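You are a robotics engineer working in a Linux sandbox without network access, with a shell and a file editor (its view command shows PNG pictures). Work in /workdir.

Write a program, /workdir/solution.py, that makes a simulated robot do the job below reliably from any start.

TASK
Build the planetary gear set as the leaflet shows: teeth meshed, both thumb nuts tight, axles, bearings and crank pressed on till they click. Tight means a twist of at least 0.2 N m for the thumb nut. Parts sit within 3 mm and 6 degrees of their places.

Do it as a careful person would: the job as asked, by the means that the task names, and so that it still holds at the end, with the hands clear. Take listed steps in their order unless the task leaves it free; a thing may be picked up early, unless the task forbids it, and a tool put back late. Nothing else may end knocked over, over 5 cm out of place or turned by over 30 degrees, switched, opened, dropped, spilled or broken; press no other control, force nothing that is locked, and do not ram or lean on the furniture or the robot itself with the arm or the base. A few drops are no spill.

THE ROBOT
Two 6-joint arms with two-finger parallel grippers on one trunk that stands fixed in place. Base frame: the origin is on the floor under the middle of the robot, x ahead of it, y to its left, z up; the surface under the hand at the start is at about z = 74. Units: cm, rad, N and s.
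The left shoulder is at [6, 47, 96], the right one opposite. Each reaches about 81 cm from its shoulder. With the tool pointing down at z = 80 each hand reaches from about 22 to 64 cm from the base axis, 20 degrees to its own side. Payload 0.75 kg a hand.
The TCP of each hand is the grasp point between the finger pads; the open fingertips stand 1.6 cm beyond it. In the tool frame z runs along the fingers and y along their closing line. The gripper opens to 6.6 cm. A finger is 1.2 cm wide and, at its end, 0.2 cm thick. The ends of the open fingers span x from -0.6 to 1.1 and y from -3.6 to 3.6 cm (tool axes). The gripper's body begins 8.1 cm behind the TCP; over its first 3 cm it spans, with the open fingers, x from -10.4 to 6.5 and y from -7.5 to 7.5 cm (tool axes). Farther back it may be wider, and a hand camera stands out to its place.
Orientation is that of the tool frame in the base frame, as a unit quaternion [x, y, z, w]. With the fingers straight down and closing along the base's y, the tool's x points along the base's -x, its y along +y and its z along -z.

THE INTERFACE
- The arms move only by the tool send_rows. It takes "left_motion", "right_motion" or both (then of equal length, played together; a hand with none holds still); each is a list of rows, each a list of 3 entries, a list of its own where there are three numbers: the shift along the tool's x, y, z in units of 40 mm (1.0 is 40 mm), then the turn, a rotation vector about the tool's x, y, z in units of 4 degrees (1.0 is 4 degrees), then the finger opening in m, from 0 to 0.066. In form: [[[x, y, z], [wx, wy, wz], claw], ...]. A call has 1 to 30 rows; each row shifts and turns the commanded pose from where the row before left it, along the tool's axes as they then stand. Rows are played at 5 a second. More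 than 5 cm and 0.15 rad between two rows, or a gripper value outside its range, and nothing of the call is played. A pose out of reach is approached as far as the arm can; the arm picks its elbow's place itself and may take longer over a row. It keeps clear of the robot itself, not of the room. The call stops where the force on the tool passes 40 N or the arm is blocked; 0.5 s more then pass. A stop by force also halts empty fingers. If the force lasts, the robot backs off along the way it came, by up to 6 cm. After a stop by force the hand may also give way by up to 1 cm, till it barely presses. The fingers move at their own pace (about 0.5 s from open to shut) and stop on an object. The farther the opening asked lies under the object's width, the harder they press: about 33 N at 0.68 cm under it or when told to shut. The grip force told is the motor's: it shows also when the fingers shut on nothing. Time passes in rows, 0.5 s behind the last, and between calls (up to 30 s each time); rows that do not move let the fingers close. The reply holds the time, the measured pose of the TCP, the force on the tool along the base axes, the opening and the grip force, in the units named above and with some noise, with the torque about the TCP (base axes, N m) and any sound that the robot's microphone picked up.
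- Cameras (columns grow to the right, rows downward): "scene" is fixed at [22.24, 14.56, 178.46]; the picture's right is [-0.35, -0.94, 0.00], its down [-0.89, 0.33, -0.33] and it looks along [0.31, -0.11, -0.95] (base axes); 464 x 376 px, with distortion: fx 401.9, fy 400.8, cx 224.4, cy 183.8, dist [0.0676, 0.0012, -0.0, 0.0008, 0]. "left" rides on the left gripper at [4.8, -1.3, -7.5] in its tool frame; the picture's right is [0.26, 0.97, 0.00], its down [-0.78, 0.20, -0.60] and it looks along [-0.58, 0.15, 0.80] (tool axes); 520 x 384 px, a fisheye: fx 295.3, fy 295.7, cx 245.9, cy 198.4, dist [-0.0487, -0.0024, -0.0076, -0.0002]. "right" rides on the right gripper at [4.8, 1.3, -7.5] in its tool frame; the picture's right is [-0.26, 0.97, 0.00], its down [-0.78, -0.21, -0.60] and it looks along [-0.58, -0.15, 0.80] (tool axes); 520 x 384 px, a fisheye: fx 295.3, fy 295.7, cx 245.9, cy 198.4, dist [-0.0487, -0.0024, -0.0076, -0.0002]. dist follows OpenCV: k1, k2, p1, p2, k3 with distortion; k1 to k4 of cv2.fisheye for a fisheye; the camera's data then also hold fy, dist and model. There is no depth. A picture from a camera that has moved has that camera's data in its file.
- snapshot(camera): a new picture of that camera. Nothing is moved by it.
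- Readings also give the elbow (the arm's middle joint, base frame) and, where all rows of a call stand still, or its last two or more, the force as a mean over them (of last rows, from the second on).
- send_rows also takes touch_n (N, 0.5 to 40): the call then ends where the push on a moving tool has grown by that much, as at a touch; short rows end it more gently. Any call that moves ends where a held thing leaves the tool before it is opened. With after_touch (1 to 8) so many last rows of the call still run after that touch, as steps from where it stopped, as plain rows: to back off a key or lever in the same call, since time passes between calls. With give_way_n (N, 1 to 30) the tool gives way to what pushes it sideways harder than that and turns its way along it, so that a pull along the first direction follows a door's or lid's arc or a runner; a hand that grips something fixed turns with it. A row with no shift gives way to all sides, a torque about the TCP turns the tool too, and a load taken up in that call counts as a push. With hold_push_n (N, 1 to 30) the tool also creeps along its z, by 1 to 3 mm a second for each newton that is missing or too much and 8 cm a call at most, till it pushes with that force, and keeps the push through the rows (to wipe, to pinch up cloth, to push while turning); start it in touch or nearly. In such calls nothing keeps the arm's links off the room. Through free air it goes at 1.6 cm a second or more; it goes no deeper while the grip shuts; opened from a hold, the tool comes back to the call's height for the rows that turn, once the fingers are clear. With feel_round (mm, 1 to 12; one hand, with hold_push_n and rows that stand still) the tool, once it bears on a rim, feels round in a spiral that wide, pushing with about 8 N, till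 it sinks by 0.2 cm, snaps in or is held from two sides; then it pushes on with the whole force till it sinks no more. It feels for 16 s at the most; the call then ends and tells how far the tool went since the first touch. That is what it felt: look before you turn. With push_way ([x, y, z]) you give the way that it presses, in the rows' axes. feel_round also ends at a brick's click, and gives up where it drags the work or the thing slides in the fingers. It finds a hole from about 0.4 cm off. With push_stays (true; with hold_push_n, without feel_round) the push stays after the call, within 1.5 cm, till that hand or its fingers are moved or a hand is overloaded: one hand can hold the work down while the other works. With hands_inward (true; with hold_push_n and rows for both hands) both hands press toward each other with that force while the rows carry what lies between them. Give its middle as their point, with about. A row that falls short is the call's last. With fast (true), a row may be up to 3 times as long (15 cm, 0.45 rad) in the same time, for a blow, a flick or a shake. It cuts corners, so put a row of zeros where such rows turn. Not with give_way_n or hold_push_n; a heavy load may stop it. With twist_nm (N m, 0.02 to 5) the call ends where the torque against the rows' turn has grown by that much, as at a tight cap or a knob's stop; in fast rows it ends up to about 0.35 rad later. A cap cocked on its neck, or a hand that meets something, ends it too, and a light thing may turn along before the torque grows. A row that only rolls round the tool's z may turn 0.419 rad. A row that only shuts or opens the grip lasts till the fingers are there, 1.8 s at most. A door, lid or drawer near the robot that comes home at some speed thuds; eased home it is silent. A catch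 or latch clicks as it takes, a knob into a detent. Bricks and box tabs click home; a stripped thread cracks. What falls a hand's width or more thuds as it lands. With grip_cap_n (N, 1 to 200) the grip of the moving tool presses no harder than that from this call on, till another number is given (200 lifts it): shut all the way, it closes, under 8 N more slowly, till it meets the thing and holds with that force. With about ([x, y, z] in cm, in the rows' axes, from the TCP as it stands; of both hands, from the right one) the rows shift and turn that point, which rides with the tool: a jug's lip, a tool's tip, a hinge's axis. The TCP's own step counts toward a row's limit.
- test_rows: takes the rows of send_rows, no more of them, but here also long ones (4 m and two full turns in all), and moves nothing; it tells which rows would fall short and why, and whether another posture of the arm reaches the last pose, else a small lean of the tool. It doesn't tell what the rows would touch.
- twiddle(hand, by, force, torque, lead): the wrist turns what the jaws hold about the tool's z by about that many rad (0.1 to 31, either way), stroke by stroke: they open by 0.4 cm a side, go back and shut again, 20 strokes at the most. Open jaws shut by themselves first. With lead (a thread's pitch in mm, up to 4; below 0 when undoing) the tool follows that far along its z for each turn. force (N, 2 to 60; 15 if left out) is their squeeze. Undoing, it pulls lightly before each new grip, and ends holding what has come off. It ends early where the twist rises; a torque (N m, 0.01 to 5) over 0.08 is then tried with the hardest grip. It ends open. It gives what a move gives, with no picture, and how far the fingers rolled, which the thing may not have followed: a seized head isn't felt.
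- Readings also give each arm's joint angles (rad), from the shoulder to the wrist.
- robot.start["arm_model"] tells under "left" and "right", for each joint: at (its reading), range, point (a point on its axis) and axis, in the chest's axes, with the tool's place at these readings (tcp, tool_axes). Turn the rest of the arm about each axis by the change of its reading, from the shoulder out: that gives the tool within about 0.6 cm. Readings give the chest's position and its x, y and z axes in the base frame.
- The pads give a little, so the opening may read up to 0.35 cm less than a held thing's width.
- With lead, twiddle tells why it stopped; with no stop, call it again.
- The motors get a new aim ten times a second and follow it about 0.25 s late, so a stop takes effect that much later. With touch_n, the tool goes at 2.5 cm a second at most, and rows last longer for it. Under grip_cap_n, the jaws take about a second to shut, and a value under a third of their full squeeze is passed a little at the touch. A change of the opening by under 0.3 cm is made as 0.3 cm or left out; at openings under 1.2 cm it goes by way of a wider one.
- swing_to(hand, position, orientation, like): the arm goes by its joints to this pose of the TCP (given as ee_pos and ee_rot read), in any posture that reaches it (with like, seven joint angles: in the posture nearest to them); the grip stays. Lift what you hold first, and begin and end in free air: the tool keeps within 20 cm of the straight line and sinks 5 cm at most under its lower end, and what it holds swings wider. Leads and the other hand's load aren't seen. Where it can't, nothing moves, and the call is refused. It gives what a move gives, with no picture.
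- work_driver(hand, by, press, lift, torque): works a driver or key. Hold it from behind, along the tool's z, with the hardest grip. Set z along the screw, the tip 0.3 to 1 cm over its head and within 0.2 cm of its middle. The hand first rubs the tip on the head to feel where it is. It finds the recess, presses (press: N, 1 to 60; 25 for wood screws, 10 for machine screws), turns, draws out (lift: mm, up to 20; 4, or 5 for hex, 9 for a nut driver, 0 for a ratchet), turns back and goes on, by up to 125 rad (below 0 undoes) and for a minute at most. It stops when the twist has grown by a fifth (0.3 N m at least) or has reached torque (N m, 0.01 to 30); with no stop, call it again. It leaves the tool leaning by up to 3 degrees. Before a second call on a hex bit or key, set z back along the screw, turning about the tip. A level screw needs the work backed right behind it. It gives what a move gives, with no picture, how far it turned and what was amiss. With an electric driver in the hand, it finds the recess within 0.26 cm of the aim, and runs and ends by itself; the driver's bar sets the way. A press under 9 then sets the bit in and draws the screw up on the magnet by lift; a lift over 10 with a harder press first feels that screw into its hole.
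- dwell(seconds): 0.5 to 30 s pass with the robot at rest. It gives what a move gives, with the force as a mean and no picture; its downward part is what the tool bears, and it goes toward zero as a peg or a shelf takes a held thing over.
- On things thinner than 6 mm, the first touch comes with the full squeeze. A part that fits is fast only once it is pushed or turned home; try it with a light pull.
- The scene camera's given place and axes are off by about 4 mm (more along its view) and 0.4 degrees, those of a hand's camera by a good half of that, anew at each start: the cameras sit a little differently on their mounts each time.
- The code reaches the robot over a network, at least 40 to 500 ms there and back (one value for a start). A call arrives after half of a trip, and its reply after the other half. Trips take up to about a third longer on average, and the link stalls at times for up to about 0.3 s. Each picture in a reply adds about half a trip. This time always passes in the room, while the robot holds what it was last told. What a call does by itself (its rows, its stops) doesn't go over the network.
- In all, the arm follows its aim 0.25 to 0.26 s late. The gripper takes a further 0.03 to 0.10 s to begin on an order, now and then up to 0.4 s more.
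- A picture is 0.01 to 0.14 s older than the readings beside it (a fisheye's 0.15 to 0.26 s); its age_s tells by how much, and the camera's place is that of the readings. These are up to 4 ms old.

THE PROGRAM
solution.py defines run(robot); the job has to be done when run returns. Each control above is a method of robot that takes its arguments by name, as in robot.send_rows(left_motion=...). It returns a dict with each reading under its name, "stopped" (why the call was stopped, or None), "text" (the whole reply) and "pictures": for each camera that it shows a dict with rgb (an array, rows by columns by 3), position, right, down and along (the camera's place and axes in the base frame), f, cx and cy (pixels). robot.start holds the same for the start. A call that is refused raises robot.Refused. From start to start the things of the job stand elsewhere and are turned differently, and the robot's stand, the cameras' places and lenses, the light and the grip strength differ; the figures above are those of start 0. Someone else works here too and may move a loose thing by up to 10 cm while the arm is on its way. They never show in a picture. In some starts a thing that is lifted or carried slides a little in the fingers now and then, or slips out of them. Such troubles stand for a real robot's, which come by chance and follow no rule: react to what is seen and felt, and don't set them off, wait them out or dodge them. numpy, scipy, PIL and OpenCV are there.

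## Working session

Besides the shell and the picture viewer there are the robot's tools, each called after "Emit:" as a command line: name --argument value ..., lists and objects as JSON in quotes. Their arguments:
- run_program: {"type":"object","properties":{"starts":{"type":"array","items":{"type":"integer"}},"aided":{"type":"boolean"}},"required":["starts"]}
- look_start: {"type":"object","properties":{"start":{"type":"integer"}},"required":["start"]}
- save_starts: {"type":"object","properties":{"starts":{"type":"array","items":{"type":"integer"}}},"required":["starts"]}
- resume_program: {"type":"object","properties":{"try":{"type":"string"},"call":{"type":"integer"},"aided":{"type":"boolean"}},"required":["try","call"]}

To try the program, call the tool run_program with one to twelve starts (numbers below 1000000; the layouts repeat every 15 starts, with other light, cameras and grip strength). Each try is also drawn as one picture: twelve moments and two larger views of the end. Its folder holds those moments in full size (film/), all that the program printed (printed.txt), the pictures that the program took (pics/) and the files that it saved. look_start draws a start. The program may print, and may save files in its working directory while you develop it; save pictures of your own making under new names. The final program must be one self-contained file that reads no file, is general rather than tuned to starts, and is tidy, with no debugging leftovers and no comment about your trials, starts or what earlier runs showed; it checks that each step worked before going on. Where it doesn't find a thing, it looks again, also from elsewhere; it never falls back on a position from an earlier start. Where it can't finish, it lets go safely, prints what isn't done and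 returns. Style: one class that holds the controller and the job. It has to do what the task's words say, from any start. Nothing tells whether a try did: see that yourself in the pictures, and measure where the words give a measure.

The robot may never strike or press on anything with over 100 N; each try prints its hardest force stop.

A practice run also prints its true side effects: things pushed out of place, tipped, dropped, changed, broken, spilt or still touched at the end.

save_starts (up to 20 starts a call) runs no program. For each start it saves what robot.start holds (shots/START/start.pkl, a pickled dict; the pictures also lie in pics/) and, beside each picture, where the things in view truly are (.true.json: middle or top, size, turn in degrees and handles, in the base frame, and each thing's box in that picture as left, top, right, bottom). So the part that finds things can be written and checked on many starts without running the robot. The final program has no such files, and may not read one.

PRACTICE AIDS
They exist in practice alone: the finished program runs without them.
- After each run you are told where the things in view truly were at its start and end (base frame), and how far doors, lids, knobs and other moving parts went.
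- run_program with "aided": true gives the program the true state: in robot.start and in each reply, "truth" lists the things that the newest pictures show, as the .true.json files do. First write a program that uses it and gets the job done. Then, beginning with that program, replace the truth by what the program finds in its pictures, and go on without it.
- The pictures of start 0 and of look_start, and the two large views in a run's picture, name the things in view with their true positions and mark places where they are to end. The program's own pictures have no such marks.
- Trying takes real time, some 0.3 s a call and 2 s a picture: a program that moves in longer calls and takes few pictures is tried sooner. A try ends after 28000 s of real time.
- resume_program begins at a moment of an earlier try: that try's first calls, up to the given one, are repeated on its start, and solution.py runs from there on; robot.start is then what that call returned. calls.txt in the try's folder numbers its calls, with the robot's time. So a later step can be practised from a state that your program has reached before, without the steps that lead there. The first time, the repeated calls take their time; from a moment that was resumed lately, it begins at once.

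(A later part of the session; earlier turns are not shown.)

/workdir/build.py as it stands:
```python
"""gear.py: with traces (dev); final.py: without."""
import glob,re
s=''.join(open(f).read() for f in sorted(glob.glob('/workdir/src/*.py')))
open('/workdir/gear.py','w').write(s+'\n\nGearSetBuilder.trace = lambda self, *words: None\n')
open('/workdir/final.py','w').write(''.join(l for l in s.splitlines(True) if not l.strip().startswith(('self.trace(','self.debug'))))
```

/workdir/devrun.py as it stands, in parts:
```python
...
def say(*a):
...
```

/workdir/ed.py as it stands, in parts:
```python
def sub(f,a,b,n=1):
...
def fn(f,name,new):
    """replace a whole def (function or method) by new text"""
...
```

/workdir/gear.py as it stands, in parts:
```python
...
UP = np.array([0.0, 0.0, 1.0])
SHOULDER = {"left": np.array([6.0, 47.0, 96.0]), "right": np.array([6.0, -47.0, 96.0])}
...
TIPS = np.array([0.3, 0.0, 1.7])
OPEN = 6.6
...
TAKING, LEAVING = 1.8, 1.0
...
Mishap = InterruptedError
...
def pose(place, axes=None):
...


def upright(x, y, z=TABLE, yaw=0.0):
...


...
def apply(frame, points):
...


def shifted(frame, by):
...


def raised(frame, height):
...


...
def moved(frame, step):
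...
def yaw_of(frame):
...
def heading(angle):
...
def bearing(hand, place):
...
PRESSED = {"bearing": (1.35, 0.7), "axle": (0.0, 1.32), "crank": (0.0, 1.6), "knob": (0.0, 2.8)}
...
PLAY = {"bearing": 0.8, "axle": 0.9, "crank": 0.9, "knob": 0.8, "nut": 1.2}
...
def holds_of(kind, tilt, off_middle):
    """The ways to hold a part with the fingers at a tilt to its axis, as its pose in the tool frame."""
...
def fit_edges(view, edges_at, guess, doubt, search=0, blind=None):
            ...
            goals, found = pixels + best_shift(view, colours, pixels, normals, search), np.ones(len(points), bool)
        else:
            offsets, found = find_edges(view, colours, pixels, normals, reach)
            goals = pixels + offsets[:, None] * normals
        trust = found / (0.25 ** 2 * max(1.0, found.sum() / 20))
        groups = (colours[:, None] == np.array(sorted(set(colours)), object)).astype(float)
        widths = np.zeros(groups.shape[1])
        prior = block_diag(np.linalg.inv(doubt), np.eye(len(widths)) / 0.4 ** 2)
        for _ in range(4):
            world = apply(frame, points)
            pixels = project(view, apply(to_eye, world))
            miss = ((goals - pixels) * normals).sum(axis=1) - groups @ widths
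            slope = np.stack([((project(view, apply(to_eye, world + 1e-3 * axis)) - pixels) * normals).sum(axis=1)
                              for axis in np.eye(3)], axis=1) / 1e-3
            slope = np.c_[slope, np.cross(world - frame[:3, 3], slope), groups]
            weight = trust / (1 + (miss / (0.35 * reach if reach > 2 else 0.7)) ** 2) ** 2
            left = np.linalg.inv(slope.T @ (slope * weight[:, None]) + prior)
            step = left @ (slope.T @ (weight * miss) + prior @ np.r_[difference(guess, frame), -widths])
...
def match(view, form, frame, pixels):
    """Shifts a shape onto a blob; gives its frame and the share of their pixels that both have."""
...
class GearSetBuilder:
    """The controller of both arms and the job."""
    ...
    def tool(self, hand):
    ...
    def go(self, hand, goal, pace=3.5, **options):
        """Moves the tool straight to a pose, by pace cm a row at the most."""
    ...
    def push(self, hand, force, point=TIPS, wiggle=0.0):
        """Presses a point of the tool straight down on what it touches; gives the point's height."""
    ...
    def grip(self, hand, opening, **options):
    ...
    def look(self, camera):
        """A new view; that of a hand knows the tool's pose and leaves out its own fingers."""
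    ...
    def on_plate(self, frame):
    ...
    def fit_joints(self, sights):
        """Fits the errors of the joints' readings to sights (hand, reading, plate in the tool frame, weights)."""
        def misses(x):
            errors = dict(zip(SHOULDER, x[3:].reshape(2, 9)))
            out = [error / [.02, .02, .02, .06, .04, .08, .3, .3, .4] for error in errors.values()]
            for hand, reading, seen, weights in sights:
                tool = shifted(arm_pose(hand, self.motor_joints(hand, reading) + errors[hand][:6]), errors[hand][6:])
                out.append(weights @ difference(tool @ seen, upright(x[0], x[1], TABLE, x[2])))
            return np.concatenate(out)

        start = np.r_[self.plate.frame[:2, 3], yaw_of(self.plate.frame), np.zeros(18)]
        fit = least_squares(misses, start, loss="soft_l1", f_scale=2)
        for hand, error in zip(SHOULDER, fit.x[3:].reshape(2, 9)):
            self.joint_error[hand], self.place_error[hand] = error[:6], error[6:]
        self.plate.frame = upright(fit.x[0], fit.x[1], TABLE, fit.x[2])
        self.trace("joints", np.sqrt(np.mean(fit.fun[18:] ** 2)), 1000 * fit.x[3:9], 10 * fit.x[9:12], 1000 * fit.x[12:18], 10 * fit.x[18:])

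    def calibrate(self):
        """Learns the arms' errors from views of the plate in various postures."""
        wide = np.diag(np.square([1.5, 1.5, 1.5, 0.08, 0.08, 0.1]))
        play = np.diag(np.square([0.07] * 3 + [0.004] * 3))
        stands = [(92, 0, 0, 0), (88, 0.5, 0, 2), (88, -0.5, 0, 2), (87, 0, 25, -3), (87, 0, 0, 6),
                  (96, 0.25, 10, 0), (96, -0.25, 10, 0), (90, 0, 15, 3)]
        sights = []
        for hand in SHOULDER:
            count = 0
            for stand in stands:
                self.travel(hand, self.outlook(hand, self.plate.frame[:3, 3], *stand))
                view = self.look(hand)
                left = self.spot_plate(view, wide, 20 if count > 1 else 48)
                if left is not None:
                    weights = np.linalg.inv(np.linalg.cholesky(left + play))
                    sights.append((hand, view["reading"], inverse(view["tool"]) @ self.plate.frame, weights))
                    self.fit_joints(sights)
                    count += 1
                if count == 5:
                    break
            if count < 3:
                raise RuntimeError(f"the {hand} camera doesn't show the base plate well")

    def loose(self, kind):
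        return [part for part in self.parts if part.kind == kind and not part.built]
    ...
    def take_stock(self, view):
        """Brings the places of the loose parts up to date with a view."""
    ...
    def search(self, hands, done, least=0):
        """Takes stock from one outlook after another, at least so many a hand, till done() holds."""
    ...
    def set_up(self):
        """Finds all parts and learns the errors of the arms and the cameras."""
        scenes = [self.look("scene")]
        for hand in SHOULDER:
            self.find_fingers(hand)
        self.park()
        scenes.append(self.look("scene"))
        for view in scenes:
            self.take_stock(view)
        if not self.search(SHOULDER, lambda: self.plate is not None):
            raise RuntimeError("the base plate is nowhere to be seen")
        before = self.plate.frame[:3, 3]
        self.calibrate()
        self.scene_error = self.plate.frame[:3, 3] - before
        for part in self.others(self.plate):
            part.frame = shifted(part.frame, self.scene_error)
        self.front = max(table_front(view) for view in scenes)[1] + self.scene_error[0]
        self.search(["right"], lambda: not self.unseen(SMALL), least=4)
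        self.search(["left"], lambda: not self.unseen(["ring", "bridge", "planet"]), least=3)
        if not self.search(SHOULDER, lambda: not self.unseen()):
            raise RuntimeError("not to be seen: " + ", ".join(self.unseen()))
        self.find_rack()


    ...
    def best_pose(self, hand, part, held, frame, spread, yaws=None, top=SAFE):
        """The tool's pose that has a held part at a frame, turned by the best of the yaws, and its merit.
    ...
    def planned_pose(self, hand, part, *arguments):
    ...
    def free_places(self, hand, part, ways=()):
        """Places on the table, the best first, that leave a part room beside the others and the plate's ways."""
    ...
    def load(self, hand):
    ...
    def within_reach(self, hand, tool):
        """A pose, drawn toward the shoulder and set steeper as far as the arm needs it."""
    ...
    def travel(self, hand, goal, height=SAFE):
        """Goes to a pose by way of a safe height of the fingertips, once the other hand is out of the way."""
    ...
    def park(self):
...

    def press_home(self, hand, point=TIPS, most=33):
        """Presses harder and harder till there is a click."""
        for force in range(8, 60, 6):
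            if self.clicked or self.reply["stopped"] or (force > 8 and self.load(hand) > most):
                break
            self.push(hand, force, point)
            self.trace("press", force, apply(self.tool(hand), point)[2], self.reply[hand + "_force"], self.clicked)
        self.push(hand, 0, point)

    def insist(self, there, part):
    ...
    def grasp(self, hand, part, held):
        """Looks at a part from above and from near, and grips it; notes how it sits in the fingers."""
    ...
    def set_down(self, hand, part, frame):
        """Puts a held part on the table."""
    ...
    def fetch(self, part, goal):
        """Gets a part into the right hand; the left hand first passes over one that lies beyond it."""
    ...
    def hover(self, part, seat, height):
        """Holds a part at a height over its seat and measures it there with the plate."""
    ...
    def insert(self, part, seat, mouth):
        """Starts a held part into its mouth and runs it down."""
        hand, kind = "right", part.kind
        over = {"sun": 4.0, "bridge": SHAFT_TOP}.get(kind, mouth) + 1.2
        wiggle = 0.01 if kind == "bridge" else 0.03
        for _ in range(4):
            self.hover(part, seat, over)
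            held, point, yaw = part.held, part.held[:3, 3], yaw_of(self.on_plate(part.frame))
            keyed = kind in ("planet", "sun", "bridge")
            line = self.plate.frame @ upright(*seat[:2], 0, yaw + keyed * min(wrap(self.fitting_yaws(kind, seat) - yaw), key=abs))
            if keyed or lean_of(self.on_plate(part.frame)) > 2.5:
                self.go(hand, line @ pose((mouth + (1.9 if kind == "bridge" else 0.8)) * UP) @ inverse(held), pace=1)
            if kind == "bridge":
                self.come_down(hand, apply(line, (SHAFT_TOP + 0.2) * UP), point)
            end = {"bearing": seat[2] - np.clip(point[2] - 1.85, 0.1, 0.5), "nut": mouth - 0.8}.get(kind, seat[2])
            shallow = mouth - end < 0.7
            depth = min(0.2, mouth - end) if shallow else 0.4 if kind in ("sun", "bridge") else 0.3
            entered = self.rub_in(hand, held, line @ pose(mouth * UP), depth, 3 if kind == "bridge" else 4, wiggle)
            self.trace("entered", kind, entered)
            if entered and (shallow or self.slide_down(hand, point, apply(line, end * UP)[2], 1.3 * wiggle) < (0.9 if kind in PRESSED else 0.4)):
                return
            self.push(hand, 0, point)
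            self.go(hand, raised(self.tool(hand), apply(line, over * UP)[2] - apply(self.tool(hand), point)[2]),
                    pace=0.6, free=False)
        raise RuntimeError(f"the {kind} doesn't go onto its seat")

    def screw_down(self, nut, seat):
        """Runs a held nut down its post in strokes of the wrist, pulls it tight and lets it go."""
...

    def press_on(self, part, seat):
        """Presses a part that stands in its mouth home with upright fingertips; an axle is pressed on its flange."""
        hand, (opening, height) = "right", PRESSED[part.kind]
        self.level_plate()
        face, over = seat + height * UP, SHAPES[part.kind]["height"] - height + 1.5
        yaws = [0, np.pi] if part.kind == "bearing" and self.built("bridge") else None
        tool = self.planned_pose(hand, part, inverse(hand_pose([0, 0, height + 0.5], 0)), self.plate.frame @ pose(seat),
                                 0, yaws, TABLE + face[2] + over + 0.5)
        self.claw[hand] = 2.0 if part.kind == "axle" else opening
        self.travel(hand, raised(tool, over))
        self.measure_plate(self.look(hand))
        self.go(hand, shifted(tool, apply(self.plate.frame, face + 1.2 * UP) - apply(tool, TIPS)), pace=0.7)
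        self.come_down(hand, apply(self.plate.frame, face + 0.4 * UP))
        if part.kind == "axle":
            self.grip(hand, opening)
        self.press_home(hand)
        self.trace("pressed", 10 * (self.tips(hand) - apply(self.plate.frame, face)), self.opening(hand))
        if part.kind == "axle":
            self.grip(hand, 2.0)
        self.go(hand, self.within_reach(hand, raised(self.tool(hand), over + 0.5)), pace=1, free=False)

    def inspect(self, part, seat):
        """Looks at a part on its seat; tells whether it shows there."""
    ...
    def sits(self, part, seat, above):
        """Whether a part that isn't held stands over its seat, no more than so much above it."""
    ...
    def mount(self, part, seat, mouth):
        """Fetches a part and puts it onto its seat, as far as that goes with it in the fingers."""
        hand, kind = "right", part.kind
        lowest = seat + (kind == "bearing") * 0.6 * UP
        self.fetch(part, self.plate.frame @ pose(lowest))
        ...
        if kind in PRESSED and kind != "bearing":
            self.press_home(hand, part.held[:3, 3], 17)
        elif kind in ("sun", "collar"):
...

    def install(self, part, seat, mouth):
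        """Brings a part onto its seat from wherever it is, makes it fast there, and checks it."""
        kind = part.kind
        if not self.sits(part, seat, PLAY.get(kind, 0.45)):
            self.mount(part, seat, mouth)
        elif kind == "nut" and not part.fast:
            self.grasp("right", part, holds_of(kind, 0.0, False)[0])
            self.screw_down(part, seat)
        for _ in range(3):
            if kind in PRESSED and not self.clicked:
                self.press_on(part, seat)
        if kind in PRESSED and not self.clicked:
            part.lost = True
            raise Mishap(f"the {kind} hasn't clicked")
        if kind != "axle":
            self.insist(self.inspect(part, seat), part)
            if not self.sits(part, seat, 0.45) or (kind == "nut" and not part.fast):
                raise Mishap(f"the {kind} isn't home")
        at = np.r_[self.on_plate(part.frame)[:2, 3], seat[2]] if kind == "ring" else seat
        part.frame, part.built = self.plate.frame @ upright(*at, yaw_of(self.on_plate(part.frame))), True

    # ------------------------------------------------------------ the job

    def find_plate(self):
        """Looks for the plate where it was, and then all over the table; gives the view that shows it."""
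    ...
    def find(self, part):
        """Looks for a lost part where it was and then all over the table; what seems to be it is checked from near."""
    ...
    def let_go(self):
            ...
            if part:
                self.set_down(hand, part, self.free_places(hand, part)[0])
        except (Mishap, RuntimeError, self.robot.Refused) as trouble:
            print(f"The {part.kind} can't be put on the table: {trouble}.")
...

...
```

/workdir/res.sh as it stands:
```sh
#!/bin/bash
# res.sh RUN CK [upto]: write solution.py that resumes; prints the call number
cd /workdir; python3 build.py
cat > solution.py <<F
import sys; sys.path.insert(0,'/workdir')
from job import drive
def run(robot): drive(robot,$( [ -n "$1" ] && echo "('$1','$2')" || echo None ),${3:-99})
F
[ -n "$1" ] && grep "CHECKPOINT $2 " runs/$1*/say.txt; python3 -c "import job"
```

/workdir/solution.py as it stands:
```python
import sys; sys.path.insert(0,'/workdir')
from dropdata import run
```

```bash
cd /workdir && python3 - <<'E'
import glob,re
for d in sorted(glob.glob('runs/03[78]*/')):
    step=None; out={}; rms=[]
    for l in open(d+'say.txt'):
        if l.startswith('====='): step=' '.join(l.split()[1:3])
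        m=re.match(r'\s+press (\d+) \S+ \[\s*(\S+)\s+(\S+)\s+(\S+?)\s*\] (\w+)',l)
        if m: out.setdefault(step,[]).append((int(m[1]),float(m[4]),m[5]))
        if l.startswith('    joints'): rms.append(float(l.split()[1]))
    print(d[5:],'rms',rms[-1],' '.join('%s:%d/%d%s'%(s.split()[1][:2],max(x[0] for x in v),max(x[1] for x in v),'' if v[-1][2]=='True' else '!') for s,v in out.items()))
E
grep -h -m3 'press ' runs/038_start2/say.txt
```

```text
037_start1/ rms 0.51 be:32/27! ax:38/27! ax:14/14! ax:14/14! ax:44/35! be:38/29! cr:32/24! kn:14/15!
037_start3/ rms 0.68 be:26/23!
037_start4/ rms 0.55 be:26/22! ax:32/22! ax:44/29! ax:38/29! ax:32/29!
037_start9/ rms 0.49 be:26/22! ax:38/26! ax:26/20! ax:26/21! ax:44/30!
038_start10/ rms 0.53 be:38/25! ax:14/15! ax:32/24! ax:44/36! ax:32/23! be:32/24! cr:38/27! kn:20/19!
038_start11/ rms 0.49 be:26/19! ax:38/24! ax:20/20! ax:14/12!
038_start12/ rms 0.7 be:26/22! ax:14/14! ax:20/17! ax:20/18! ax:38/22!
038_start13/ rms 0.64 be:32/28! ax:38/22! ax:14/15! ax:26/20! ax:14/12! be:32/25! cr:32/22! kn:32/26!
038_start14/ rms 0.71 be:38/30! ax:14/18! ax:26/20! ax:44/31!
038_start2/ rms 0.64 be:44/32! ax:14/12! ax:20/15! ax:20/18! ax:44/26! be:32/25! cr:38/29! kn:14/16!
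038_start20/ rms 0.55 be:32/26! ax:20/20! ax:38/29! ax:50/37! ax:38/29!
038_start4/ rms 0.57 be:32/24! ax:32/22! ax:32/24! ax:44/31! ax:44/30! be:32/25! cr:38/27! kn:32/24!
038_start6/ rms 0.54 be:20/15! ax:20/20! ax:20/15! ax:26/19!
038_start7/ rms 0.47 be:20/18! ax:26/18! ax:26/19! ax:26/18!
038_start8/ rms 0.75 be:38/29! ax:44/34! ax:32/22! ax:38/26! ax:8/8! be:26/19!
038_start9/ rms 0.53 be:26/22! ax:38/24! ax:26/23! ax:32/22! ax:38/27! be:38/30! cr:20/18! kn:32/23!
    press 8 75.99 [-0.4  1.8  7.2] 0 
    press 14 75.97 [ 2.9  1.6 13.7] 0 
    press 20 75.95 [-1.  -1.2 16.3] 0 
```

```bash
cd /workdir && python3 - <<'E'
from ed import *
fn('e','press_home','''
    def press_home(self, hand, most, point=TIPS):
        """Presses harder and harder till there is a click, or the force has passed its most."""
        for force in range(8, 70, 6):
            if self.clicked or self.reply["stopped"] or (force > 8 and self.load(hand) > most):
                break
            self.push(hand, force, point)
            self.trace("press", force, apply(self.tool(hand), point)[2], self.reply[hand + "_force"], self.clicked)
        self.push(hand, 0, point)
''')
sub('g','self.press_home(hand, part.held[:3, 3], 17)','self.press_home(hand, 17, part.held[:3, 3])')
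sub('g','        self.press_home(hand)\n','        self.press_home(hand, most)\n')
sub('g','def press_on(self, part, seat):','def press_on(self, part, seat, most):')
fn('g','install','''
    def install(self, part, seat, mouth):
        """Brings a part onto its seat from wherever it is, makes it fast there, and checks it."""
        kind, before = part.kind, self.reply
        if not self.sits(part, seat, PLAY.get(kind, 0.45)):
            self.mount(part, seat, mouth)
        elif kind == "nut" and not part.fast:
            self.grasp("right", part, holds_of(kind, 0.0, False)[0])
            self.screw_down(part, seat)
        for most in (33, 40):
            if kind in PRESSED and not self.clicked:
                self.press_on(part, seat, most)
        if kind in PRESSED and not self.clicked:
            part.lost = True
            raise Mishap(f"the {kind} hasn't clicked")
        touched = self.reply is not before
        if kind != "axle" and touched:
            self.insist(self.inspect(part, seat), part)
        if not self.sits(part, seat, 0.45) or (kind == "nut" and not part.fast):
            raise Mishap(f"the {kind} isn't home")
        at = np.r_[self.on_plate(part.frame)[:2, 3], seat[2]] if kind == "ring" else seat
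        part.frame, part.built = self.plate.frame @ upright(*at, yaw_of(self.on_plate(part.frame))), True
''')
sub('g','''        self.go(hand, self.within_reach(hand, raised(self.tool(hand), over + 0.5)), pace=1, free=False)
''','''        self.go(hand, self.within_reach(hand, raised(self.tool(hand), over + 0.5)), pace=1, free=False)
        part.frame = self.plate.frame @ upright(*seat, yaw_of(self.on_plate(part.frame)))
''')
sub('g','''        for _ in range(4):
            self.hover(part, seat, over)''','''        for _ in range(3):
            self.hover(part, seat, over)''')
sub('g','''raise RuntimeError(f"the {kind} doesn't go onto its seat")''','''raise Mishap(f"the {kind} doesn't go onto its seat")''')
fn('h','persist','''
    def put_down(self):
        hand, part = self.working, self.carried
        places = self.free_places(hand, part)[:60:6]
        self.set_down(hand, part, max(places, key=lambda place: min(self.best_pose(hand, part, part.held, place, LEAVING)[1], 3)))

    def persist(self, action, part, *arguments):
        """Does something with a part, and begins anew after each mishap."""
        for _ in range(8):
            try:
                if self.plate.lost:
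                    self.find_plate()
                elif self.carried:
                    self.put_down()
                if part.lost:
                    self.find(part)
                return action(part, *arguments)
            except Mishap as mishap:
                print(f"Trying again: {mishap}.")
                self.trace("MISHAP", str(mishap))
        raise RuntimeError(f"the {part.kind} can't be handled")
''')
sub('h','''                self.set_down(hand, part, self.free_places(hand, part)[0])
        except''','''                self.put_down()
        except''')
# calibration that can be repeated
sub('d','''        """Learns the arms' errors from views of the plate in various postures."""''','''        """Learns the arms' errors from views of the plate in various postures; tells whether the views agree."""''')
sub('d','''                    self.fit_joints(sights)
                    count += 1''','''                    misfit = self.fit_joints(sights)
                    count += 1''')
sub('d','''            if count < 3:
                raise RuntimeError(f"the {hand} camera doesn't show the base plate well")
''','''            if count < 3:
                return False
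        return misfit < 1.5
''')
sub('d','''1000 * fit.x[12:18], 10 * fit.x[18:])
''','''1000 * fit.x[12:18], 10 * fit.x[18:])
        return np.sqrt(np.mean(fit.fun[18:] ** 2))
''')
sub('d','''        """Fits the errors of the joints' readings to sights (hand, reading, plate in the tool frame, weights)."""''','''        """Fits the errors of the joints' readings to sights (hand, reading, plate in the tool frame, weights).

        Gives the misfit that is left, in standard deviations.
        """''')
sub('d','''        if not self.search(SHOULDER, lambda: self.plate is not None):
            raise RuntimeError("the base plate is nowhere to be seen")
        before = self.plate.frame[:3, 3]
        self.calibrate()
''','''        for _ in range(3):
            if not self.search(SHOULDER, lambda: self.plate is not None):
                raise RuntimeError("the base plate is nowhere to be seen")
            before = self.plate.frame[:3, 3]
            if self.calibrate():
                break
            self.park()
            self.parts = []
            self.take_stock(self.look("scene"))
        else:
            raise RuntimeError("the hands' cameras don't show the base plate well")
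''')
E
cat > inject.py <<'E'
"""Dev: whole job with dropped parts injected. PLAN[start] = {step: (mode, ...)}"""
import sys; sys.path.insert(0,'/workdir')
import gear, job
from gear import *
from devrun import *
def drive(robot,steps,FROM=None,upto=99):
    orig=GearSetBuilder.mount; todo=dict(steps)
    def mount(b,part,seat,mouth):
        k=sum(p.built for p in b.parts); mode=todo.pop(k,None)
        if mode:
            h='right'; rng=np.random.default_rng(k+int(abs(b.plate.frame[0,3])*100))
            b.fetch(part,b.plate.frame@pose(seat+.6*UP))
            if mode[0]=='plate': tool=b.planned_pose(h,part,part.held,b.plate.frame@upright(*mode[2]),1.0)
            elif mode[0]=='free':
                pl=[p for p in b.free_places(h,part) if p[0,3]>b.front+9][0]; tool=raised(b.planned_pose(h,part,part.held,pl,1.0),2)
            else: tool=shifted(b.tool(h),[rng.uniform(-.5,0),rng.uniform(-.5,.5),0.5])
            b.travel(h,tool)
            if mode[1]: b.go(h,b.within_reach(h,moved(b.tool(h),np.r_[0,0,0,mode[1]*heading(bearing(h,tool[:3,3])+rng.choice([0,np.pi])+rng.uniform(-.7,.7))])))
            say('INJECT',k,part.kind,mode,b.robot.n); part.frame=b.tool(h)@part.held; part.lost=True; b.carried=None; b.grip(h,OPEN)
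            raise Mishap('injected drop')
        return orig(b,part,seat,mouth)
    GearSetBuilder.mount=mount
    job.drive(robot,FROM,upto)
E
./res.sh
```

```text
(no output)
```

```bash
cd /workdir && python3 - <<'E'
from ed import *
sub('g','''        if not self.sits(part, seat, 0.45) or (kind == "nut" and not part.fast):
            raise Mishap(f"the {kind} isn't home")''','''        if not self.sits(part, seat, PLAY[kind] if kind in PRESSED else 0.45) or (kind == "nut" and not part.fast):
            part.lost = True
            raise Mishap(f"the {kind} isn't home")''')
E
python3 build.py
cat > solution.py <<'E'
import sys,os; sys.path.insert(0,'/workdir')
import inject
PLANS={1:({0:('here',0),1:('plate',.5,(1.0,1.0,4.5)),2:('here',0),3:('free',.5)},6),
       2:({5:('here',0),6:('free',.9),10:('free',.5)},12),
       4:({11:('free',.5),13:('here',0),15:('here',0),17:('free',.6),19:('free',.5)},99)}
def run(robot):
    s=int(os.getcwd().split('start')[-1]); steps,upto=PLANS.get(s,({},99))
    inject.drive(robot,steps,None,upto)
E
python3 -c "import inject"
```

```text
(no output)
```

Emit:
run_program --starts '[1,2,4,3,6,7,8,11,12,14,20]'

```text
start 1: the program ran to its end; ended at 289 s after 166 calls; force stops 0; side effects: none; picture: runs/040_start1/film.png
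truly, at the start (base frame, cm): gear set base middle [61.7, -6.9, 77.9], turned -81.0 degrees; planet gear middle [45.5, 25.8, 75.3], turned -106.0 degrees; planet gear middle [50.9, 34.3, 75.3], turned -84.0 degrees; planet gear middle [57.3, 25.4, 75.3], turned -86.0 degrees; planet gear middle [66.2, 37.0, 75.3], turned -80.0 degrees; ring gear middle [53.0, 14.3, 74.7], turned -93.0 degrees; sun gear middle [62.2, -31.6, 78.5], turned -72.0 degrees; bridge bar middle [67.3, 16.5, 74.5], turned -71.0 degrees; spacer sleeve middle [50.7, -19.6, 75.7], turned -90.0 degrees; spacer sleeve middle [58.2, -22.9, 75.7], turned -61.0 degrees; shaft collar middle [55.1, -34.2, 74.5], turned -66.0 degrees; planet axle middle [66.1, -28.7, 76.3], turned -72.0 degrees; planet axle middle [67.4, -32.7, 76.3], turned -72.0 degrees; planet axle middle [68.7, -36.7, 76.3], turned -72.0 degrees; planet axle middle [70.0, -40.7, 76.3], turned -72.0 degrees; ball bearing middle [64.1, -37.3, 76.5], turned -72.0 degrees
truly, at the end (base frame, cm): gear set base middle [50.0, -17.5, 77.9], turned -73.0 degrees; planet gear middle [45.5, 25.8, 75.3], turned -106.0 degrees; planet gear middle [50.9, 34.3, 75.3], turned -84.0 degrees; planet gear middle [57.3, 25.4, 75.3], turned -86.0 degrees; planet gear middle [66.2, 37.0, 75.3], turned -80.0 degrees; ring gear middle [53.0, 14.3, 74.7], turned -93.0 degrees; sun gear middle [62.2, -31.6, 78.5], turned -72.0 degrees; bridge bar middle [67.3, 16.5, 74.5], turned -71.0 degrees; spacer sleeve middle [41.9, -42.7, 75.7], turned -114.0 degrees; spacer sleeve middle [43.1, -35.3, 75.7], turned -64.0 degrees; shaft collar middle [55.1, -34.2, 74.5], turned -66.0 degrees; planet axle middle [66.1, -28.7, 76.3], turned -72.0 degrees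; planet axle middle [67.4, -32.7, 76.3], turned -72.0 degrees; planet axle middle [68.7, -36.7, 76.3], turned -72.0 degrees; planet axle middle [70.0, -40.7, 76.3], turned -72.0 degrees; ball bearing middle [64.1, -37.3, 76.5], turned -72.0 degrees
FAILED 0 TypeError("'dict' object is not callable") 164 218

start 2: the program ran to its end; ended at 178 s after 86 calls; force stops 0; side effects: none; picture: runs/040_start2/film.png
truly, at the start (base frame, cm): gear set base middle [50.0, -13.8, 77.9], turned -110.0 degrees; planet gear middle [37.4, 21.2, 75.3], turned -95.0 degrees; planet gear middle [45.0, 30.6, 75.3], turned -100.0 degrees; planet gear middle [47.0, 20.1, 75.3], turned -78.0 degrees; planet gear middle [52.9, 29.1, 75.3], turned -85.0 degrees; ring gear middle [49.7, 7.8, 74.7], turned -100.0 degrees; sun gear middle [61.5, -37.0, 78.5], turned -102.0 degrees; bridge bar middle [64.1, 15.4, 74.5], turned -81.0 degrees; spacer sleeve middle [63.4, -18.9, 75.7], turned -90.0 degrees; spacer sleeve middle [52.9, -38.1, 75.7], turned -95.0 degrees; shaft collar middle [46.3, -31.9, 74.5], turned -112.0 degrees; planet axle middle [66.3, -36.5, 76.3], turned -102.0 degrees; planet axle middle [65.4, -40.6, 76.3], turned -102.0 degrees; planet axle middle [64.6, -44.7, 76.3], turned -102.0 degrees; planet axle middle [63.8, -48.8, 76.3], turned -102.0 degrees; ball bearing middle [60.3, -42.9, 76.5], turned -102.0 degrees
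truly, at the end (base frame, cm): gear set base middle [46.8, -17.0, 77.9], turned -101.0 degrees; planet gear middle [37.4, 21.2, 75.3], turned -95.0 degrees; planet gear middle [45.0, 30.6, 75.3], turned -100.0 degrees; planet gear middle [47.0, 20.1, 75.3], turned -78.0 degrees; planet gear middle [52.9, 29.1, 75.3], turned -85.0 degrees; ring gear middle [49.7, 7.8, 74.7], turned -100.0 degrees; sun gear middle [61.5, -37.0, 78.5], turned -102.0 degrees; bridge bar middle [64.1, 15.4, 74.5], turned -81.0 degrees; spacer sleeve middle [63.4, -18.9, 75.7], turned -90.0 degrees; spacer sleeve middle [52.9, -38.1, 75.7], turned -95.0 degrees; shaft collar middle [46.3, -31.9, 74.5], turned -112.0 degrees; planet axle middle [66.3, -36.5, 76.3], turned -102.0 degrees; planet axle middle [65.4, -40.6, 76.3], turned -102.0 degrees; planet axle middle [64.6, -44.7, 76.3], turned -102.0 degrees; planet axle middle [63.8, -48.8, 76.3], turned -102.0 degrees; ball bearing middle [60.3, -42.9, 76.5], turned -102.0 degrees
FAILED 0 TypeError("'dict' object is not callable") 84 127

start 4: the program ran to its end; ended at 270 s after 161 calls; force stops 0; side effects: none; picture: runs/040_start4/film.png
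truly, at the start (base frame, cm): gear set base middle [62.6, -7.3, 77.9], turned -72.0 degrees; planet gear middle [46.7, 24.9, 75.3], turned -102.0 degrees; planet gear middle [46.6, 35.0, 75.3], turned -56.0 degrees; planet gear middle [57.9, 24.9, 75.3], turned -68.0 degrees; planet gear middle [57.8, 33.1, 75.3], turned -70.0 degrees; ring gear middle [51.6, 13.7, 74.7], turned -94.0 degrees; sun gear middle [62.0, -30.4, 78.5], turned -65.0 degrees; bridge bar middle [67.8, 17.8, 74.5], turned -101.0 degrees; spacer sleeve middle [51.8, -25.3, 75.7], turned -102.0 degrees; spacer sleeve middle [54.5, -33.5, 75.7], turned -120.0 degrees; shaft collar middle [44.5, -32.4, 74.5], turned -103.0 degrees; planet axle middle [65.6, -27.1, 76.3], turned -65.0 degrees; planet axle middle [67.3, -30.9, 76.3], turned -65.0 degrees; planet axle middle [69.1, -34.7, 76.3], turned -65.0 degrees; planet axle middle [70.9, -38.6, 76.3], turned -65.0 degrees; ball bearing middle [64.6, -35.9, 76.5], turned -65.0 degrees
truly, at the end (base frame, cm): gear set base middle [51.3, -17.7, 77.9], turned -56.0 degrees; planet gear middle [46.7, 24.9, 75.3], turned -102.0 degrees; planet gear middle [46.6, 35.0, 75.3], turned -56.0 degrees; planet gear middle [57.9, 24.9, 75.3], turned -68.0 degrees; planet gear middle [57.8, 33.1, 75.3], turned -70.0 degrees; ring gear middle [51.6, 13.7, 74.7], turned -94.0 degrees; sun gear middle [62.0, -30.4, 78.5], turned -65.0 degrees; bridge bar middle [67.8, 17.8, 74.5], turned -101.0 degrees; spacer sleeve middle [56.8, -39.3, 75.7], turned -120.0 degrees; spacer sleeve middle [54.5, -33.5, 75.7], turned -120.0 degrees; shaft collar middle [44.5, -32.4, 74.5], turned -103.0 degrees; planet axle middle [67.3, -30.9, 76.3], turned -65.0 degrees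; planet axle middle [69.1, -34.7, 76.3], turned -65.0 degrees; planet axle middle [70.9, -38.6, 76.3], turned -65.0 degrees; ball bearing middle [64.6, -35.9, 76.5], turned -65.0 degrees; thumb nut middle [60.0, -45.2, 74.7], turned -136.0 degrees
FAILED 0 TypeError("'dict' object is not callable") 159 204

start 3: the program ran to its end; ended at 298 s after 170 calls; force stops 0; side effects: none; picture: runs/040_start3/film.png
truly, at the start (base frame, cm): gear set base middle [61.7, -6.6, 77.9], turned -82.0 degrees; planet gear middle [47.1, 25.0, 75.3], turned -87.0 degrees; planet gear middle [48.4, 37.0, 75.3], turned -115.0 degrees; planet gear middle [57.6, 26.9, 75.3], turned -86.0 degrees; planet gear middle [57.0, 38.3, 75.3], turned -91.0 degrees; ring gear middle [50.8, 13.2, 74.7], turned -95.0 degrees; sun gear middle [64.1, -25.6, 78.5], turned -98.0 degrees; bridge bar middle [68.0, 20.9, 74.5], turned -92.0 degrees; spacer sleeve middle [57.1, -25.2, 75.7], turned -107.0 degrees; spacer sleeve middle [47.3, -23.2, 75.7], turned -69.0 degrees; shaft collar middle [42.8, -31.8, 74.5], turned -94.0 degrees; planet axle middle [68.9, -24.8, 76.3], turned -98.0 degrees; planet axle middle [68.3, -28.9, 76.3], turned -98.0 degrees; planet axle middle [67.7, -33.1, 76.3], turned -98.0 degrees; planet axle middle [67.2, -37.2, 76.3], turned -98.0 degrees; ball bearing middle [63.3, -31.6, 76.5], turned -98.0 degrees
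truly, at the end (base frame, cm): gear set base middle [48.0, -17.9, 77.9], turned -96.0 degrees; planet gear middle [47.1, 25.0, 75.3], turned -87.0 degrees; planet gear middle [48.4, 37.0, 75.3], turned -115.0 degrees; planet gear middle [57.6, 26.9, 75.3], turned -86.0 degrees; planet gear middle [57.0, 38.3, 75.3], turned -91.0 degrees; ring gear middle [50.8, 13.2, 74.7], turned -95.0 degrees; sun gear middle [64.0, -25.8, 78.5], turned -97.0 degrees; bridge bar middle [68.0, 20.9, 74.5], turned -92.0 degrees; spacer sleeve middle [58.8, -44.3, 75.7], turned -114.0 degrees; spacer sleeve middle [51.9, -45.4, 75.7], turned -103.0 degrees; shaft collar middle [42.8, -31.8, 74.5], turned -94.0 degrees; planet axle middle [68.8, -24.9, 76.3], turned -97.0 degrees; planet axle middle [68.2, -29.0, 76.3], turned -97.0 degrees; planet axle middle [67.7, -33.2, 76.3], turned -97.0 degrees; planet axle middle [67.2, -37.3, 76.3], turned -97.0 degrees; ball bearing middle [63.3, -31.7, 76.5], turned -97.0 degrees
FAILED 0 TypeError("'dict' object is not callable") 168 219

start 6: the program ran to its end; ended at 380 s after 200 calls; force stops 0; side effects: none; picture: runs/040_start6/film.png
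truly, at the start (base frame, cm): gear set base middle [56.0, -9.3, 77.9], turned -85.0 degrees; planet gear middle [47.0, 26.0, 75.3], turned -57.0 degrees; planet gear middle [46.5, 33.0, 75.3], turned -84.0 degrees; planet gear middle [59.3, 25.6, 75.3], turned -62.0 degrees; planet gear middle [69.6, 31.9, 75.3], turned -88.0 degrees; ring gear middle [51.4, 13.3, 74.7], turned -97.0 degrees; sun gear middle [63.6, -31.4, 78.5], turned -101.0 degrees; bridge bar middle [68.3, 12.9, 74.5], turned -78.0 degrees; spacer sleeve middle [43.2, -19.3, 75.7], turned -68.0 degrees; spacer sleeve middle [48.5, -32.5, 75.7], turned -99.0 degrees; shaft collar middle [51.1, -40.9, 74.5], turned -105.0 degrees; planet axle middle [68.4, -30.8, 76.3], turned -101.0 degrees; planet axle middle [67.6, -35.0, 76.3], turned -101.0 degrees; planet axle middle [66.8, -39.1, 76.3], turned -101.0 degrees; planet axle middle [66.0, -43.2, 76.3], turned -101.0 degrees; ball bearing middle [62.4, -37.3, 76.5], turned -101.0 degrees
truly, at the end (base frame, cm): gear set base middle [50.7, -17.1, 77.9], turned -56.0 degrees; planet gear middle [47.0, 26.0, 75.3], turned -57.0 degrees; planet gear middle [46.5, 33.0, 75.3], turned -84.0 degrees; planet gear middle [59.3, 25.6, 75.3], turned -62.0 degrees; planet gear middle [69.6, 31.9, 75.3], turned -88.0 degrees; ring gear middle [51.4, 13.3, 74.7], turned -97.0 degrees; sun gear middle [63.6, -31.4, 78.5], turned -101.0 degrees; bridge bar middle [68.3, 12.9, 74.5], turned -78.0 degrees; spacer sleeve middle [55.6, -33.3, 75.7], turned -89.0 degrees; spacer sleeve middle [48.5, -32.5, 75.7], turned -99.0 degrees; shaft collar middle [51.1, -40.9, 74.5], turned -105.0 degrees; planet axle middle [68.4, -30.8, 76.3], turned -101.0 degrees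; planet axle middle [67.6, -35.0, 76.3], turned -101.0 degrees; planet axle middle [66.8, -39.1, 76.3], turned -101.0 degrees; planet axle middle [66.0, -43.2, 76.3], turned -101.0 degrees; ball bearing middle [62.4, -37.3, 76.5], turned -101.0 degrees
Trying again: the sleeve isn't where it was.
FAILED 0 TypeError("'dict' object is not callable") 198 272

start 7: the program ran to its end; ended at 278 s after 171 calls; force stops 0; side effects: none; picture: runs/040_start7/film.png
truly, at the start (base frame, cm): gear set base middle [59.0, -9.5, 77.9], turned -85.0 degrees; planet gear middle [43.9, 22.9, 75.3], turned -106.0 degrees; planet gear middle [45.0, 36.5, 75.3], turned -71.0 degrees; planet gear middle [52.7, 24.0, 75.3], turned -68.0 degrees; planet gear middle [65.1, 37.3, 75.3], turned -36.0 degrees; ring gear middle [49.5, 10.9, 74.7], turned -92.0 degrees; sun gear middle [66.4, -29.6, 78.5], turned -106.0 degrees; bridge bar middle [65.6, 16.1, 74.5], turned -107.0 degrees; spacer sleeve middle [49.0, -24.3, 75.7], turned -69.0 degrees; spacer sleeve middle [43.9, -23.1, 75.7], turned -56.0 degrees; shaft collar middle [52.1, -34.1, 74.5], turned -113.0 degrees; planet axle middle [71.3, -29.4, 76.3], turned -106.0 degrees; planet axle middle [70.1, -33.5, 76.3], turned -106.0 degrees; planet axle middle [69.0, -37.5, 76.3], turned -106.0 degrees; planet axle middle [67.9, -41.6, 76.3], turned -106.0 degrees; ball bearing middle [64.8, -35.4, 76.5], turned -106.0 degrees
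truly, at the end (base frame, cm): gear set base middle [51.5, -16.9, 77.9], turned -48.0 degrees; planet gear middle [43.9, 22.9, 75.3], turned -106.0 degrees; planet gear middle [45.0, 36.5, 75.3], turned -71.0 degrees; planet gear middle [52.7, 24.0, 75.3], turned -68.0 degrees; planet gear middle [65.1, 37.3, 75.3], turned -36.0 degrees; ring gear middle [49.5, 10.9, 74.7], turned -92.0 degrees; sun gear middle [66.4, -29.6, 78.5], turned -106.0 degrees; bridge bar middle [65.6, 16.1, 74.5], turned -107.0 degrees; spacer sleeve middle [61.4, -47.9, 75.7], turned -101.0 degrees; spacer sleeve middle [41.7, -27.0, 75.7], turned -60.0 degrees; shaft collar middle [52.1, -34.1, 74.5], turned -113.0 degrees; planet axle middle [71.3, -29.4, 76.3], turned -106.0 degrees; planet axle middle [70.1, -33.5, 76.3], turned -106.0 degrees; planet axle middle [69.0, -37.5, 76.3], turned -106.0 degrees; planet axle middle [67.9, -41.6, 76.3], turned -106.0 degrees; ball bearing middle [64.8, -35.4, 76.5], turned -106.0 degrees
FAILED 0 TypeError("'dict' object is not callable") 169 211

start 8: the program ran to its end; ended at 261 s after 165 calls; force stops 0; side effects: none; picture: runs/040_start8/film.png
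truly, at the start (base frame, cm): gear set base middle [61.8, -7.3, 77.9], turned -96.0 degrees; planet gear middle [46.9, 25.1, 75.3], turned -89.0 degrees; planet gear middle [44.5, 31.9, 75.3], turned -106.0 degrees; planet gear middle [56.9, 26.7, 75.3], turned -88.0 degrees; planet gear middle [52.4, 35.6, 75.3], turned -54.0 degrees; ring gear middle [51.3, 13.2, 74.7], turned -105.0 degrees; sun gear middle [64.9, -29.4, 78.5], turned -87.0 degrees; bridge bar middle [65.7, 17.5, 74.5], turned -79.0 degrees; spacer sleeve middle [58.5, -25.0, 75.7], turned -65.0 degrees; spacer sleeve middle [52.3, -34.0, 75.7], turned -78.0 degrees; shaft collar middle [58.9, -35.5, 74.5], turned -126.0 degrees; planet axle middle [69.5, -27.6, 76.3], turned -87.0 degrees; planet axle middle [69.7, -31.8, 76.3], turned -87.0 degrees; planet axle middle [69.9, -36.0, 76.3], turned -87.0 degrees; planet axle middle [70.1, -40.2, 76.3], turned -87.0 degrees; ball bearing middle [65.2, -35.3, 76.5], turned -87.0 degrees
truly, at the end (base frame, cm): gear set base middle [48.7, -16.3, 77.9], turned -74.0 degrees; planet gear middle [46.9, 25.1, 75.3], turned -89.0 degrees; planet gear middle [44.5, 31.9, 75.3], turned -106.0 degrees; planet gear middle [56.9, 26.7, 75.3], turned -88.0 degrees; planet gear middle [52.4, 35.6, 75.3], turned -54.0 degrees; ring gear middle [51.3, 13.2, 74.7], turned -105.0 degrees; sun gear middle [64.9, -29.4, 78.5], turned -87.0 degrees; bridge bar middle [65.7, 17.5, 74.5], turned -79.0 degrees; spacer sleeve middle [54.7, -40.2, 75.7], turned -73.0 degrees; spacer sleeve middle [52.3, -34.0, 75.7], turned -78.0 degrees; shaft collar middle [58.9, -35.5, 74.5], turned -126.0 degrees; planet axle middle [69.5, -27.6, 76.3], turned -87.0 degrees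; planet axle middle [69.7, -31.8, 76.3], turned -87.0 degrees; planet axle middle [69.9, -36.0, 76.3], turned -87.0 degrees; planet axle middle [70.1, -40.2, 76.3], turned -87.0 degrees; ball bearing middle [65.2, -35.3, 76.5], turned -87.0 degrees
FAILED 0 TypeError("'dict' object is not callable") 163 197

start 11: the program ran to its end; ended at 271 s after 162 calls; force stops 0; side effects: none; picture: runs/040_start11/film.png
truly, at the start (base frame, cm): gear set base middle [59.9, -7.8, 77.9], turned -81.0 degrees; planet gear middle [48.6, 26.3, 75.3], turned -96.0 degrees; planet gear middle [46.8, 34.3, 75.3], turned -110.0 degrees; planet gear middle [60.8, 22.3, 75.3], turned -79.0 degrees; planet gear middle [60.4, 31.9, 75.3], turned -66.0 degrees; ring gear middle [49.3, 14.0, 74.7], turned -95.0 degrees; sun gear middle [65.0, -25.0, 78.5], turned -103.0 degrees; bridge bar middle [68.6, 15.9, 74.5], turned -92.0 degrees; spacer sleeve middle [42.6, -21.9, 75.7], turned -88.0 degrees; spacer sleeve middle [45.8, -26.2, 75.7], turned -122.0 degrees; shaft collar middle [63.4, -42.7, 74.5], turned -79.0 degrees; planet axle middle [69.8, -24.5, 76.3], turned -103.0 degrees; planet axle middle [68.9, -28.6, 76.3], turned -103.0 degrees; planet axle middle [68.0, -32.7, 76.3], turned -103.0 degrees; planet axle middle [67.0, -36.8, 76.3], turned -103.0 degrees; ball bearing middle [63.7, -30.8, 76.5], turned -103.0 degrees
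truly, at the end (base frame, cm): gear set base middle [48.7, -19.2, 77.9], turned -96.0 degrees; planet gear middle [48.6, 26.3, 75.3], turned -96.0 degrees; planet gear middle [46.8, 34.3, 75.3], turned -110.0 degrees; planet gear middle [60.8, 22.3, 75.3], turned -79.0 degrees; planet gear middle [60.4, 31.9, 75.3], turned -66.0 degrees; ring gear middle [49.3, 14.0, 74.7], turned -95.0 degrees; sun gear middle [65.0, -25.0, 78.5], turned -103.0 degrees; bridge bar middle [68.6, 15.9, 74.5], turned -92.0 degrees; spacer sleeve middle [41.7, -35.4, 75.7], turned -102.0 degrees; spacer sleeve middle [48.5, -49.9, 75.7], turned -159.0 degrees; shaft collar middle [63.4, -42.7, 74.5], turned -79.0 degrees; planet axle middle [69.8, -24.5, 76.3], turned -103.0 degrees; planet axle middle [68.9, -28.6, 76.3], turned -103.0 degrees; planet axle middle [68.0, -32.7, 76.3], turned -103.0 degrees; planet axle middle [67.0, -36.8, 76.3], turned -103.0 degrees; ball bearing middle [63.7, -30.8, 76.5], turned -103.0 degrees
FAILED 0 TypeError("'dict' object is not callable") 160 207

start 12: the program ran to its end; ended at 306 s after 178 calls; force stops 0; side effects: none; picture: runs/040_start12/film.png
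truly, at the start (base frame, cm): gear set base middle [62.9, -8.4, 77.9], turned -116.0 degrees; planet gear middle [43.3, 27.4, 75.3], turned -102.0 degrees; planet gear middle [46.5, 34.4, 75.3], turned -60.0 degrees; planet gear middle [55.5, 24.1, 75.3], turned -90.0 degrees; planet gear middle [61.9, 35.3, 75.3], turned -46.0 degrees; ring gear middle [48.3, 12.9, 74.7], turned -96.0 degrees; sun gear middle [62.8, -32.2, 78.5], turned -67.0 degrees; bridge bar middle [70.5, 15.8, 74.5], turned -73.0 degrees; spacer sleeve middle [54.0, -24.7, 75.7], turned -77.0 degrees; spacer sleeve middle [53.9, -32.4, 75.7], turned -96.0 degrees; shaft collar middle [50.4, -32.2, 74.5], turned -99.0 degrees; planet axle middle [66.5, -29.0, 76.3], turned -67.0 degrees; planet axle middle [68.1, -32.9, 76.3], turned -67.0 degrees; planet axle middle [69.7, -36.8, 76.3], turned -67.0 degrees; planet axle middle [71.3, -40.7, 76.3], turned -67.0 degrees; ball bearing middle [65.1, -37.7, 76.5], turned -67.0 degrees
truly, at the end (base frame, cm): gear set base middle [47.3, -17.8, 77.9], turned -92.0 degrees; planet gear middle [43.3, 27.4, 75.3], turned -102.0 degrees; planet gear middle [46.5, 34.4, 75.3], turned -60.0 degrees; planet gear middle [55.5, 24.1, 75.3], turned -90.0 degrees; planet gear middle [61.9, 35.3, 75.3], turned -46.0 degrees; ring gear middle [48.3, 12.9, 74.7], turned -96.0 degrees; sun gear middle [62.8, -32.2, 78.5], turned -67.0 degrees; bridge bar middle [70.5, 15.8, 74.5], turned -73.0 degrees; spacer sleeve middle [56.8, -39.3, 75.7], turned -94.0 degrees; spacer sleeve middle [53.9, -32.4, 75.7], turned -96.0 degrees; shaft collar middle [50.4, -32.2, 74.5], turned -99.0 degrees; planet axle middle [66.5, -29.0, 76.3], turned -67.0 degrees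; planet axle middle [68.1, -32.9, 76.3], turned -67.0 degrees; planet axle middle [69.7, -36.8, 76.3], turned -67.0 degrees; planet axle middle [71.3, -40.7, 76.3], turned -67.0 degrees; ball bearing middle [65.1, -37.7, 76.5], turned -67.0 degrees
Trying again: the nut isn't where it was.
FAILED 0 TypeError("'dict' object is not callable") 176 229

start 14: the program ran to its end; ended at 366 s after 227 calls; force stops 0; side effects: none; picture: runs/040_start14/film.png
truly, at the start (base frame, cm): gear set base middle [62.1, -8.7, 77.9], turned -99.0 degrees; planet gear middle [47.0, 25.5, 75.3], turned -84.0 degrees; planet gear middle [48.0, 37.6, 75.3], turned -83.0 degrees; planet gear middle [64.5, 29.5, 75.3], turned -58.0 degrees; planet gear middle [61.1, 36.7, 75.3], turned -94.0 degrees; ring gear middle [55.3, 11.7, 74.7], turned -95.0 degrees; sun gear middle [64.5, -30.5, 78.5], turned -107.0 degrees; bridge bar middle [69.4, 15.5, 74.5], turned -99.0 degrees; spacer sleeve middle [42.8, -12.9, 75.7], turned -128.0 degrees; spacer sleeve middle [46.4, -28.0, 75.7], turned -112.0 degrees; shaft collar middle [45.7, -33.1, 74.5], turned -96.0 degrees; planet axle middle [69.4, -30.3, 76.3], turned -107.0 degrees; planet axle middle [68.1, -34.4, 76.3], turned -107.0 degrees; planet axle middle [66.9, -38.4, 76.3], turned -107.0 degrees; planet axle middle [65.7, -42.4, 76.3], turned -107.0 degrees; ball bearing middle [62.8, -36.2, 76.5], turned -107.0 degrees
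truly, at the end (base frame, cm): gear set base middle [49.0, -20.0, 77.9], turned -98.0 degrees; planet gear middle [47.0, 25.5, 75.3], turned -84.0 degrees; planet gear middle [48.0, 37.6, 75.3], turned -83.0 degrees; planet gear middle [64.5, 29.5, 75.3], turned -58.0 degrees; planet gear middle [61.1, 36.7, 75.3], turned -94.0 degrees; ring gear middle [55.3, 11.7, 74.7], turned -95.0 degrees; sun gear middle [64.5, -30.5, 78.5], turned -107.0 degrees; bridge bar middle [69.4, 15.5, 74.5], turned -99.0 degrees; spacer sleeve middle [58.8, -48.9, 75.7], turned -170.0 degrees; spacer sleeve middle [53.7, -38.1, 75.7], turned -127.0 degrees; shaft collar middle [45.7, -33.1, 74.5], turned -96.0 degrees; planet axle middle [69.4, -30.3, 76.3], turned -107.0 degrees; planet axle middle [68.1, -34.4, 76.3], turned -107.0 degrees; planet axle middle [66.9, -38.4, 76.3], turned -107.0 degrees; planet axle middle [65.7, -42.4, 76.3], turned -107.0 degrees; ball bearing middle [62.8, -36.2, 76.5], turned -107.0 degrees
Trying again: the nut slipped out of the fingers.
FAILED 0 TypeError("'dict' object is not callable") 225 273

start 20: the program ran to its end; ended at 372 s after 199 calls; force stops 0; side effects: none; picture: runs/040_start20/film.png
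truly, at the start (base frame, cm): gear set base middle [57.0, -7.3, 77.9], turned -87.0 degrees; planet gear middle [48.6, 26.4, 75.3], turned -91.0 degrees; planet gear middle [46.9, 35.1, 75.3], turned -102.0 degrees; planet gear middle [59.2, 24.9, 75.3], turned -96.0 degrees; planet gear middle [60.8, 33.6, 75.3], turned -53.0 degrees; ring gear middle [52.0, 12.2, 74.7], turned -97.0 degrees; sun gear middle [62.8, -34.5, 78.5], turned -75.0 degrees; bridge bar middle [65.1, 15.4, 74.5], turned -88.0 degrees; spacer sleeve middle [45.7, -15.0, 75.7], turned -90.0 degrees; spacer sleeve middle [57.4, -24.8, 75.7], turned -111.0 degrees; shaft collar middle [48.1, -37.0, 74.5], turned -64.0 degrees; planet axle middle [66.9, -31.8, 76.3], turned -75.0 degrees; planet axle middle [68.0, -35.9, 76.3], turned -75.0 degrees; thumb nut middle [44.5, -21.6, 74.7], turned -120.0 degrees; ball bearing middle [65.7, -45.1, 76.5], turned -75.0 degrees; thumb nut middle [51.2, -27.3, 74.7], turned -83.0 degrees
truly, at the end (base frame, cm): gear set base middle [48.3, -19.7, 77.9], turned -97.0 degrees; planet gear middle [48.6, 26.4, 75.3], turned -91.0 degrees; planet gear middle [46.9, 35.1, 75.3], turned -102.0 degrees; planet gear middle [59.2, 24.9, 75.3], turned -96.0 degrees; planet gear middle [60.8, 33.6, 75.3], turned -53.0 degrees; ring gear middle [52.0, 12.2, 74.7], turned -97.0 degrees; sun gear middle [62.8, -34.5, 78.5], turned -75.0 degrees; bridge bar middle [65.1, 15.4, 74.5], turned -88.0 degrees; spacer sleeve middle [41.8, -4.5, 75.7], turned -81.0 degrees; spacer sleeve middle [57.4, -44.4, 75.7], turned -138.0 degrees; shaft collar middle [48.1, -37.0, 74.5], turned -64.0 degrees; planet axle middle [66.9, -31.8, 76.3], turned -75.0 degrees; planet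 axle middle [70.2, -44.0, 76.3], turned -75.0 degrees; ball bearing middle [64.4, -40.2, 76.5], turned -75.0 degrees; thumb nut middle [41.5, -38.3, 74.7], turned -148.0 degrees; ball bearing middle [65.7, -45.1, 76.5], turned -75.0 degrees
FAILED 0 TypeError("'dict' object is not callable") 197 272
```

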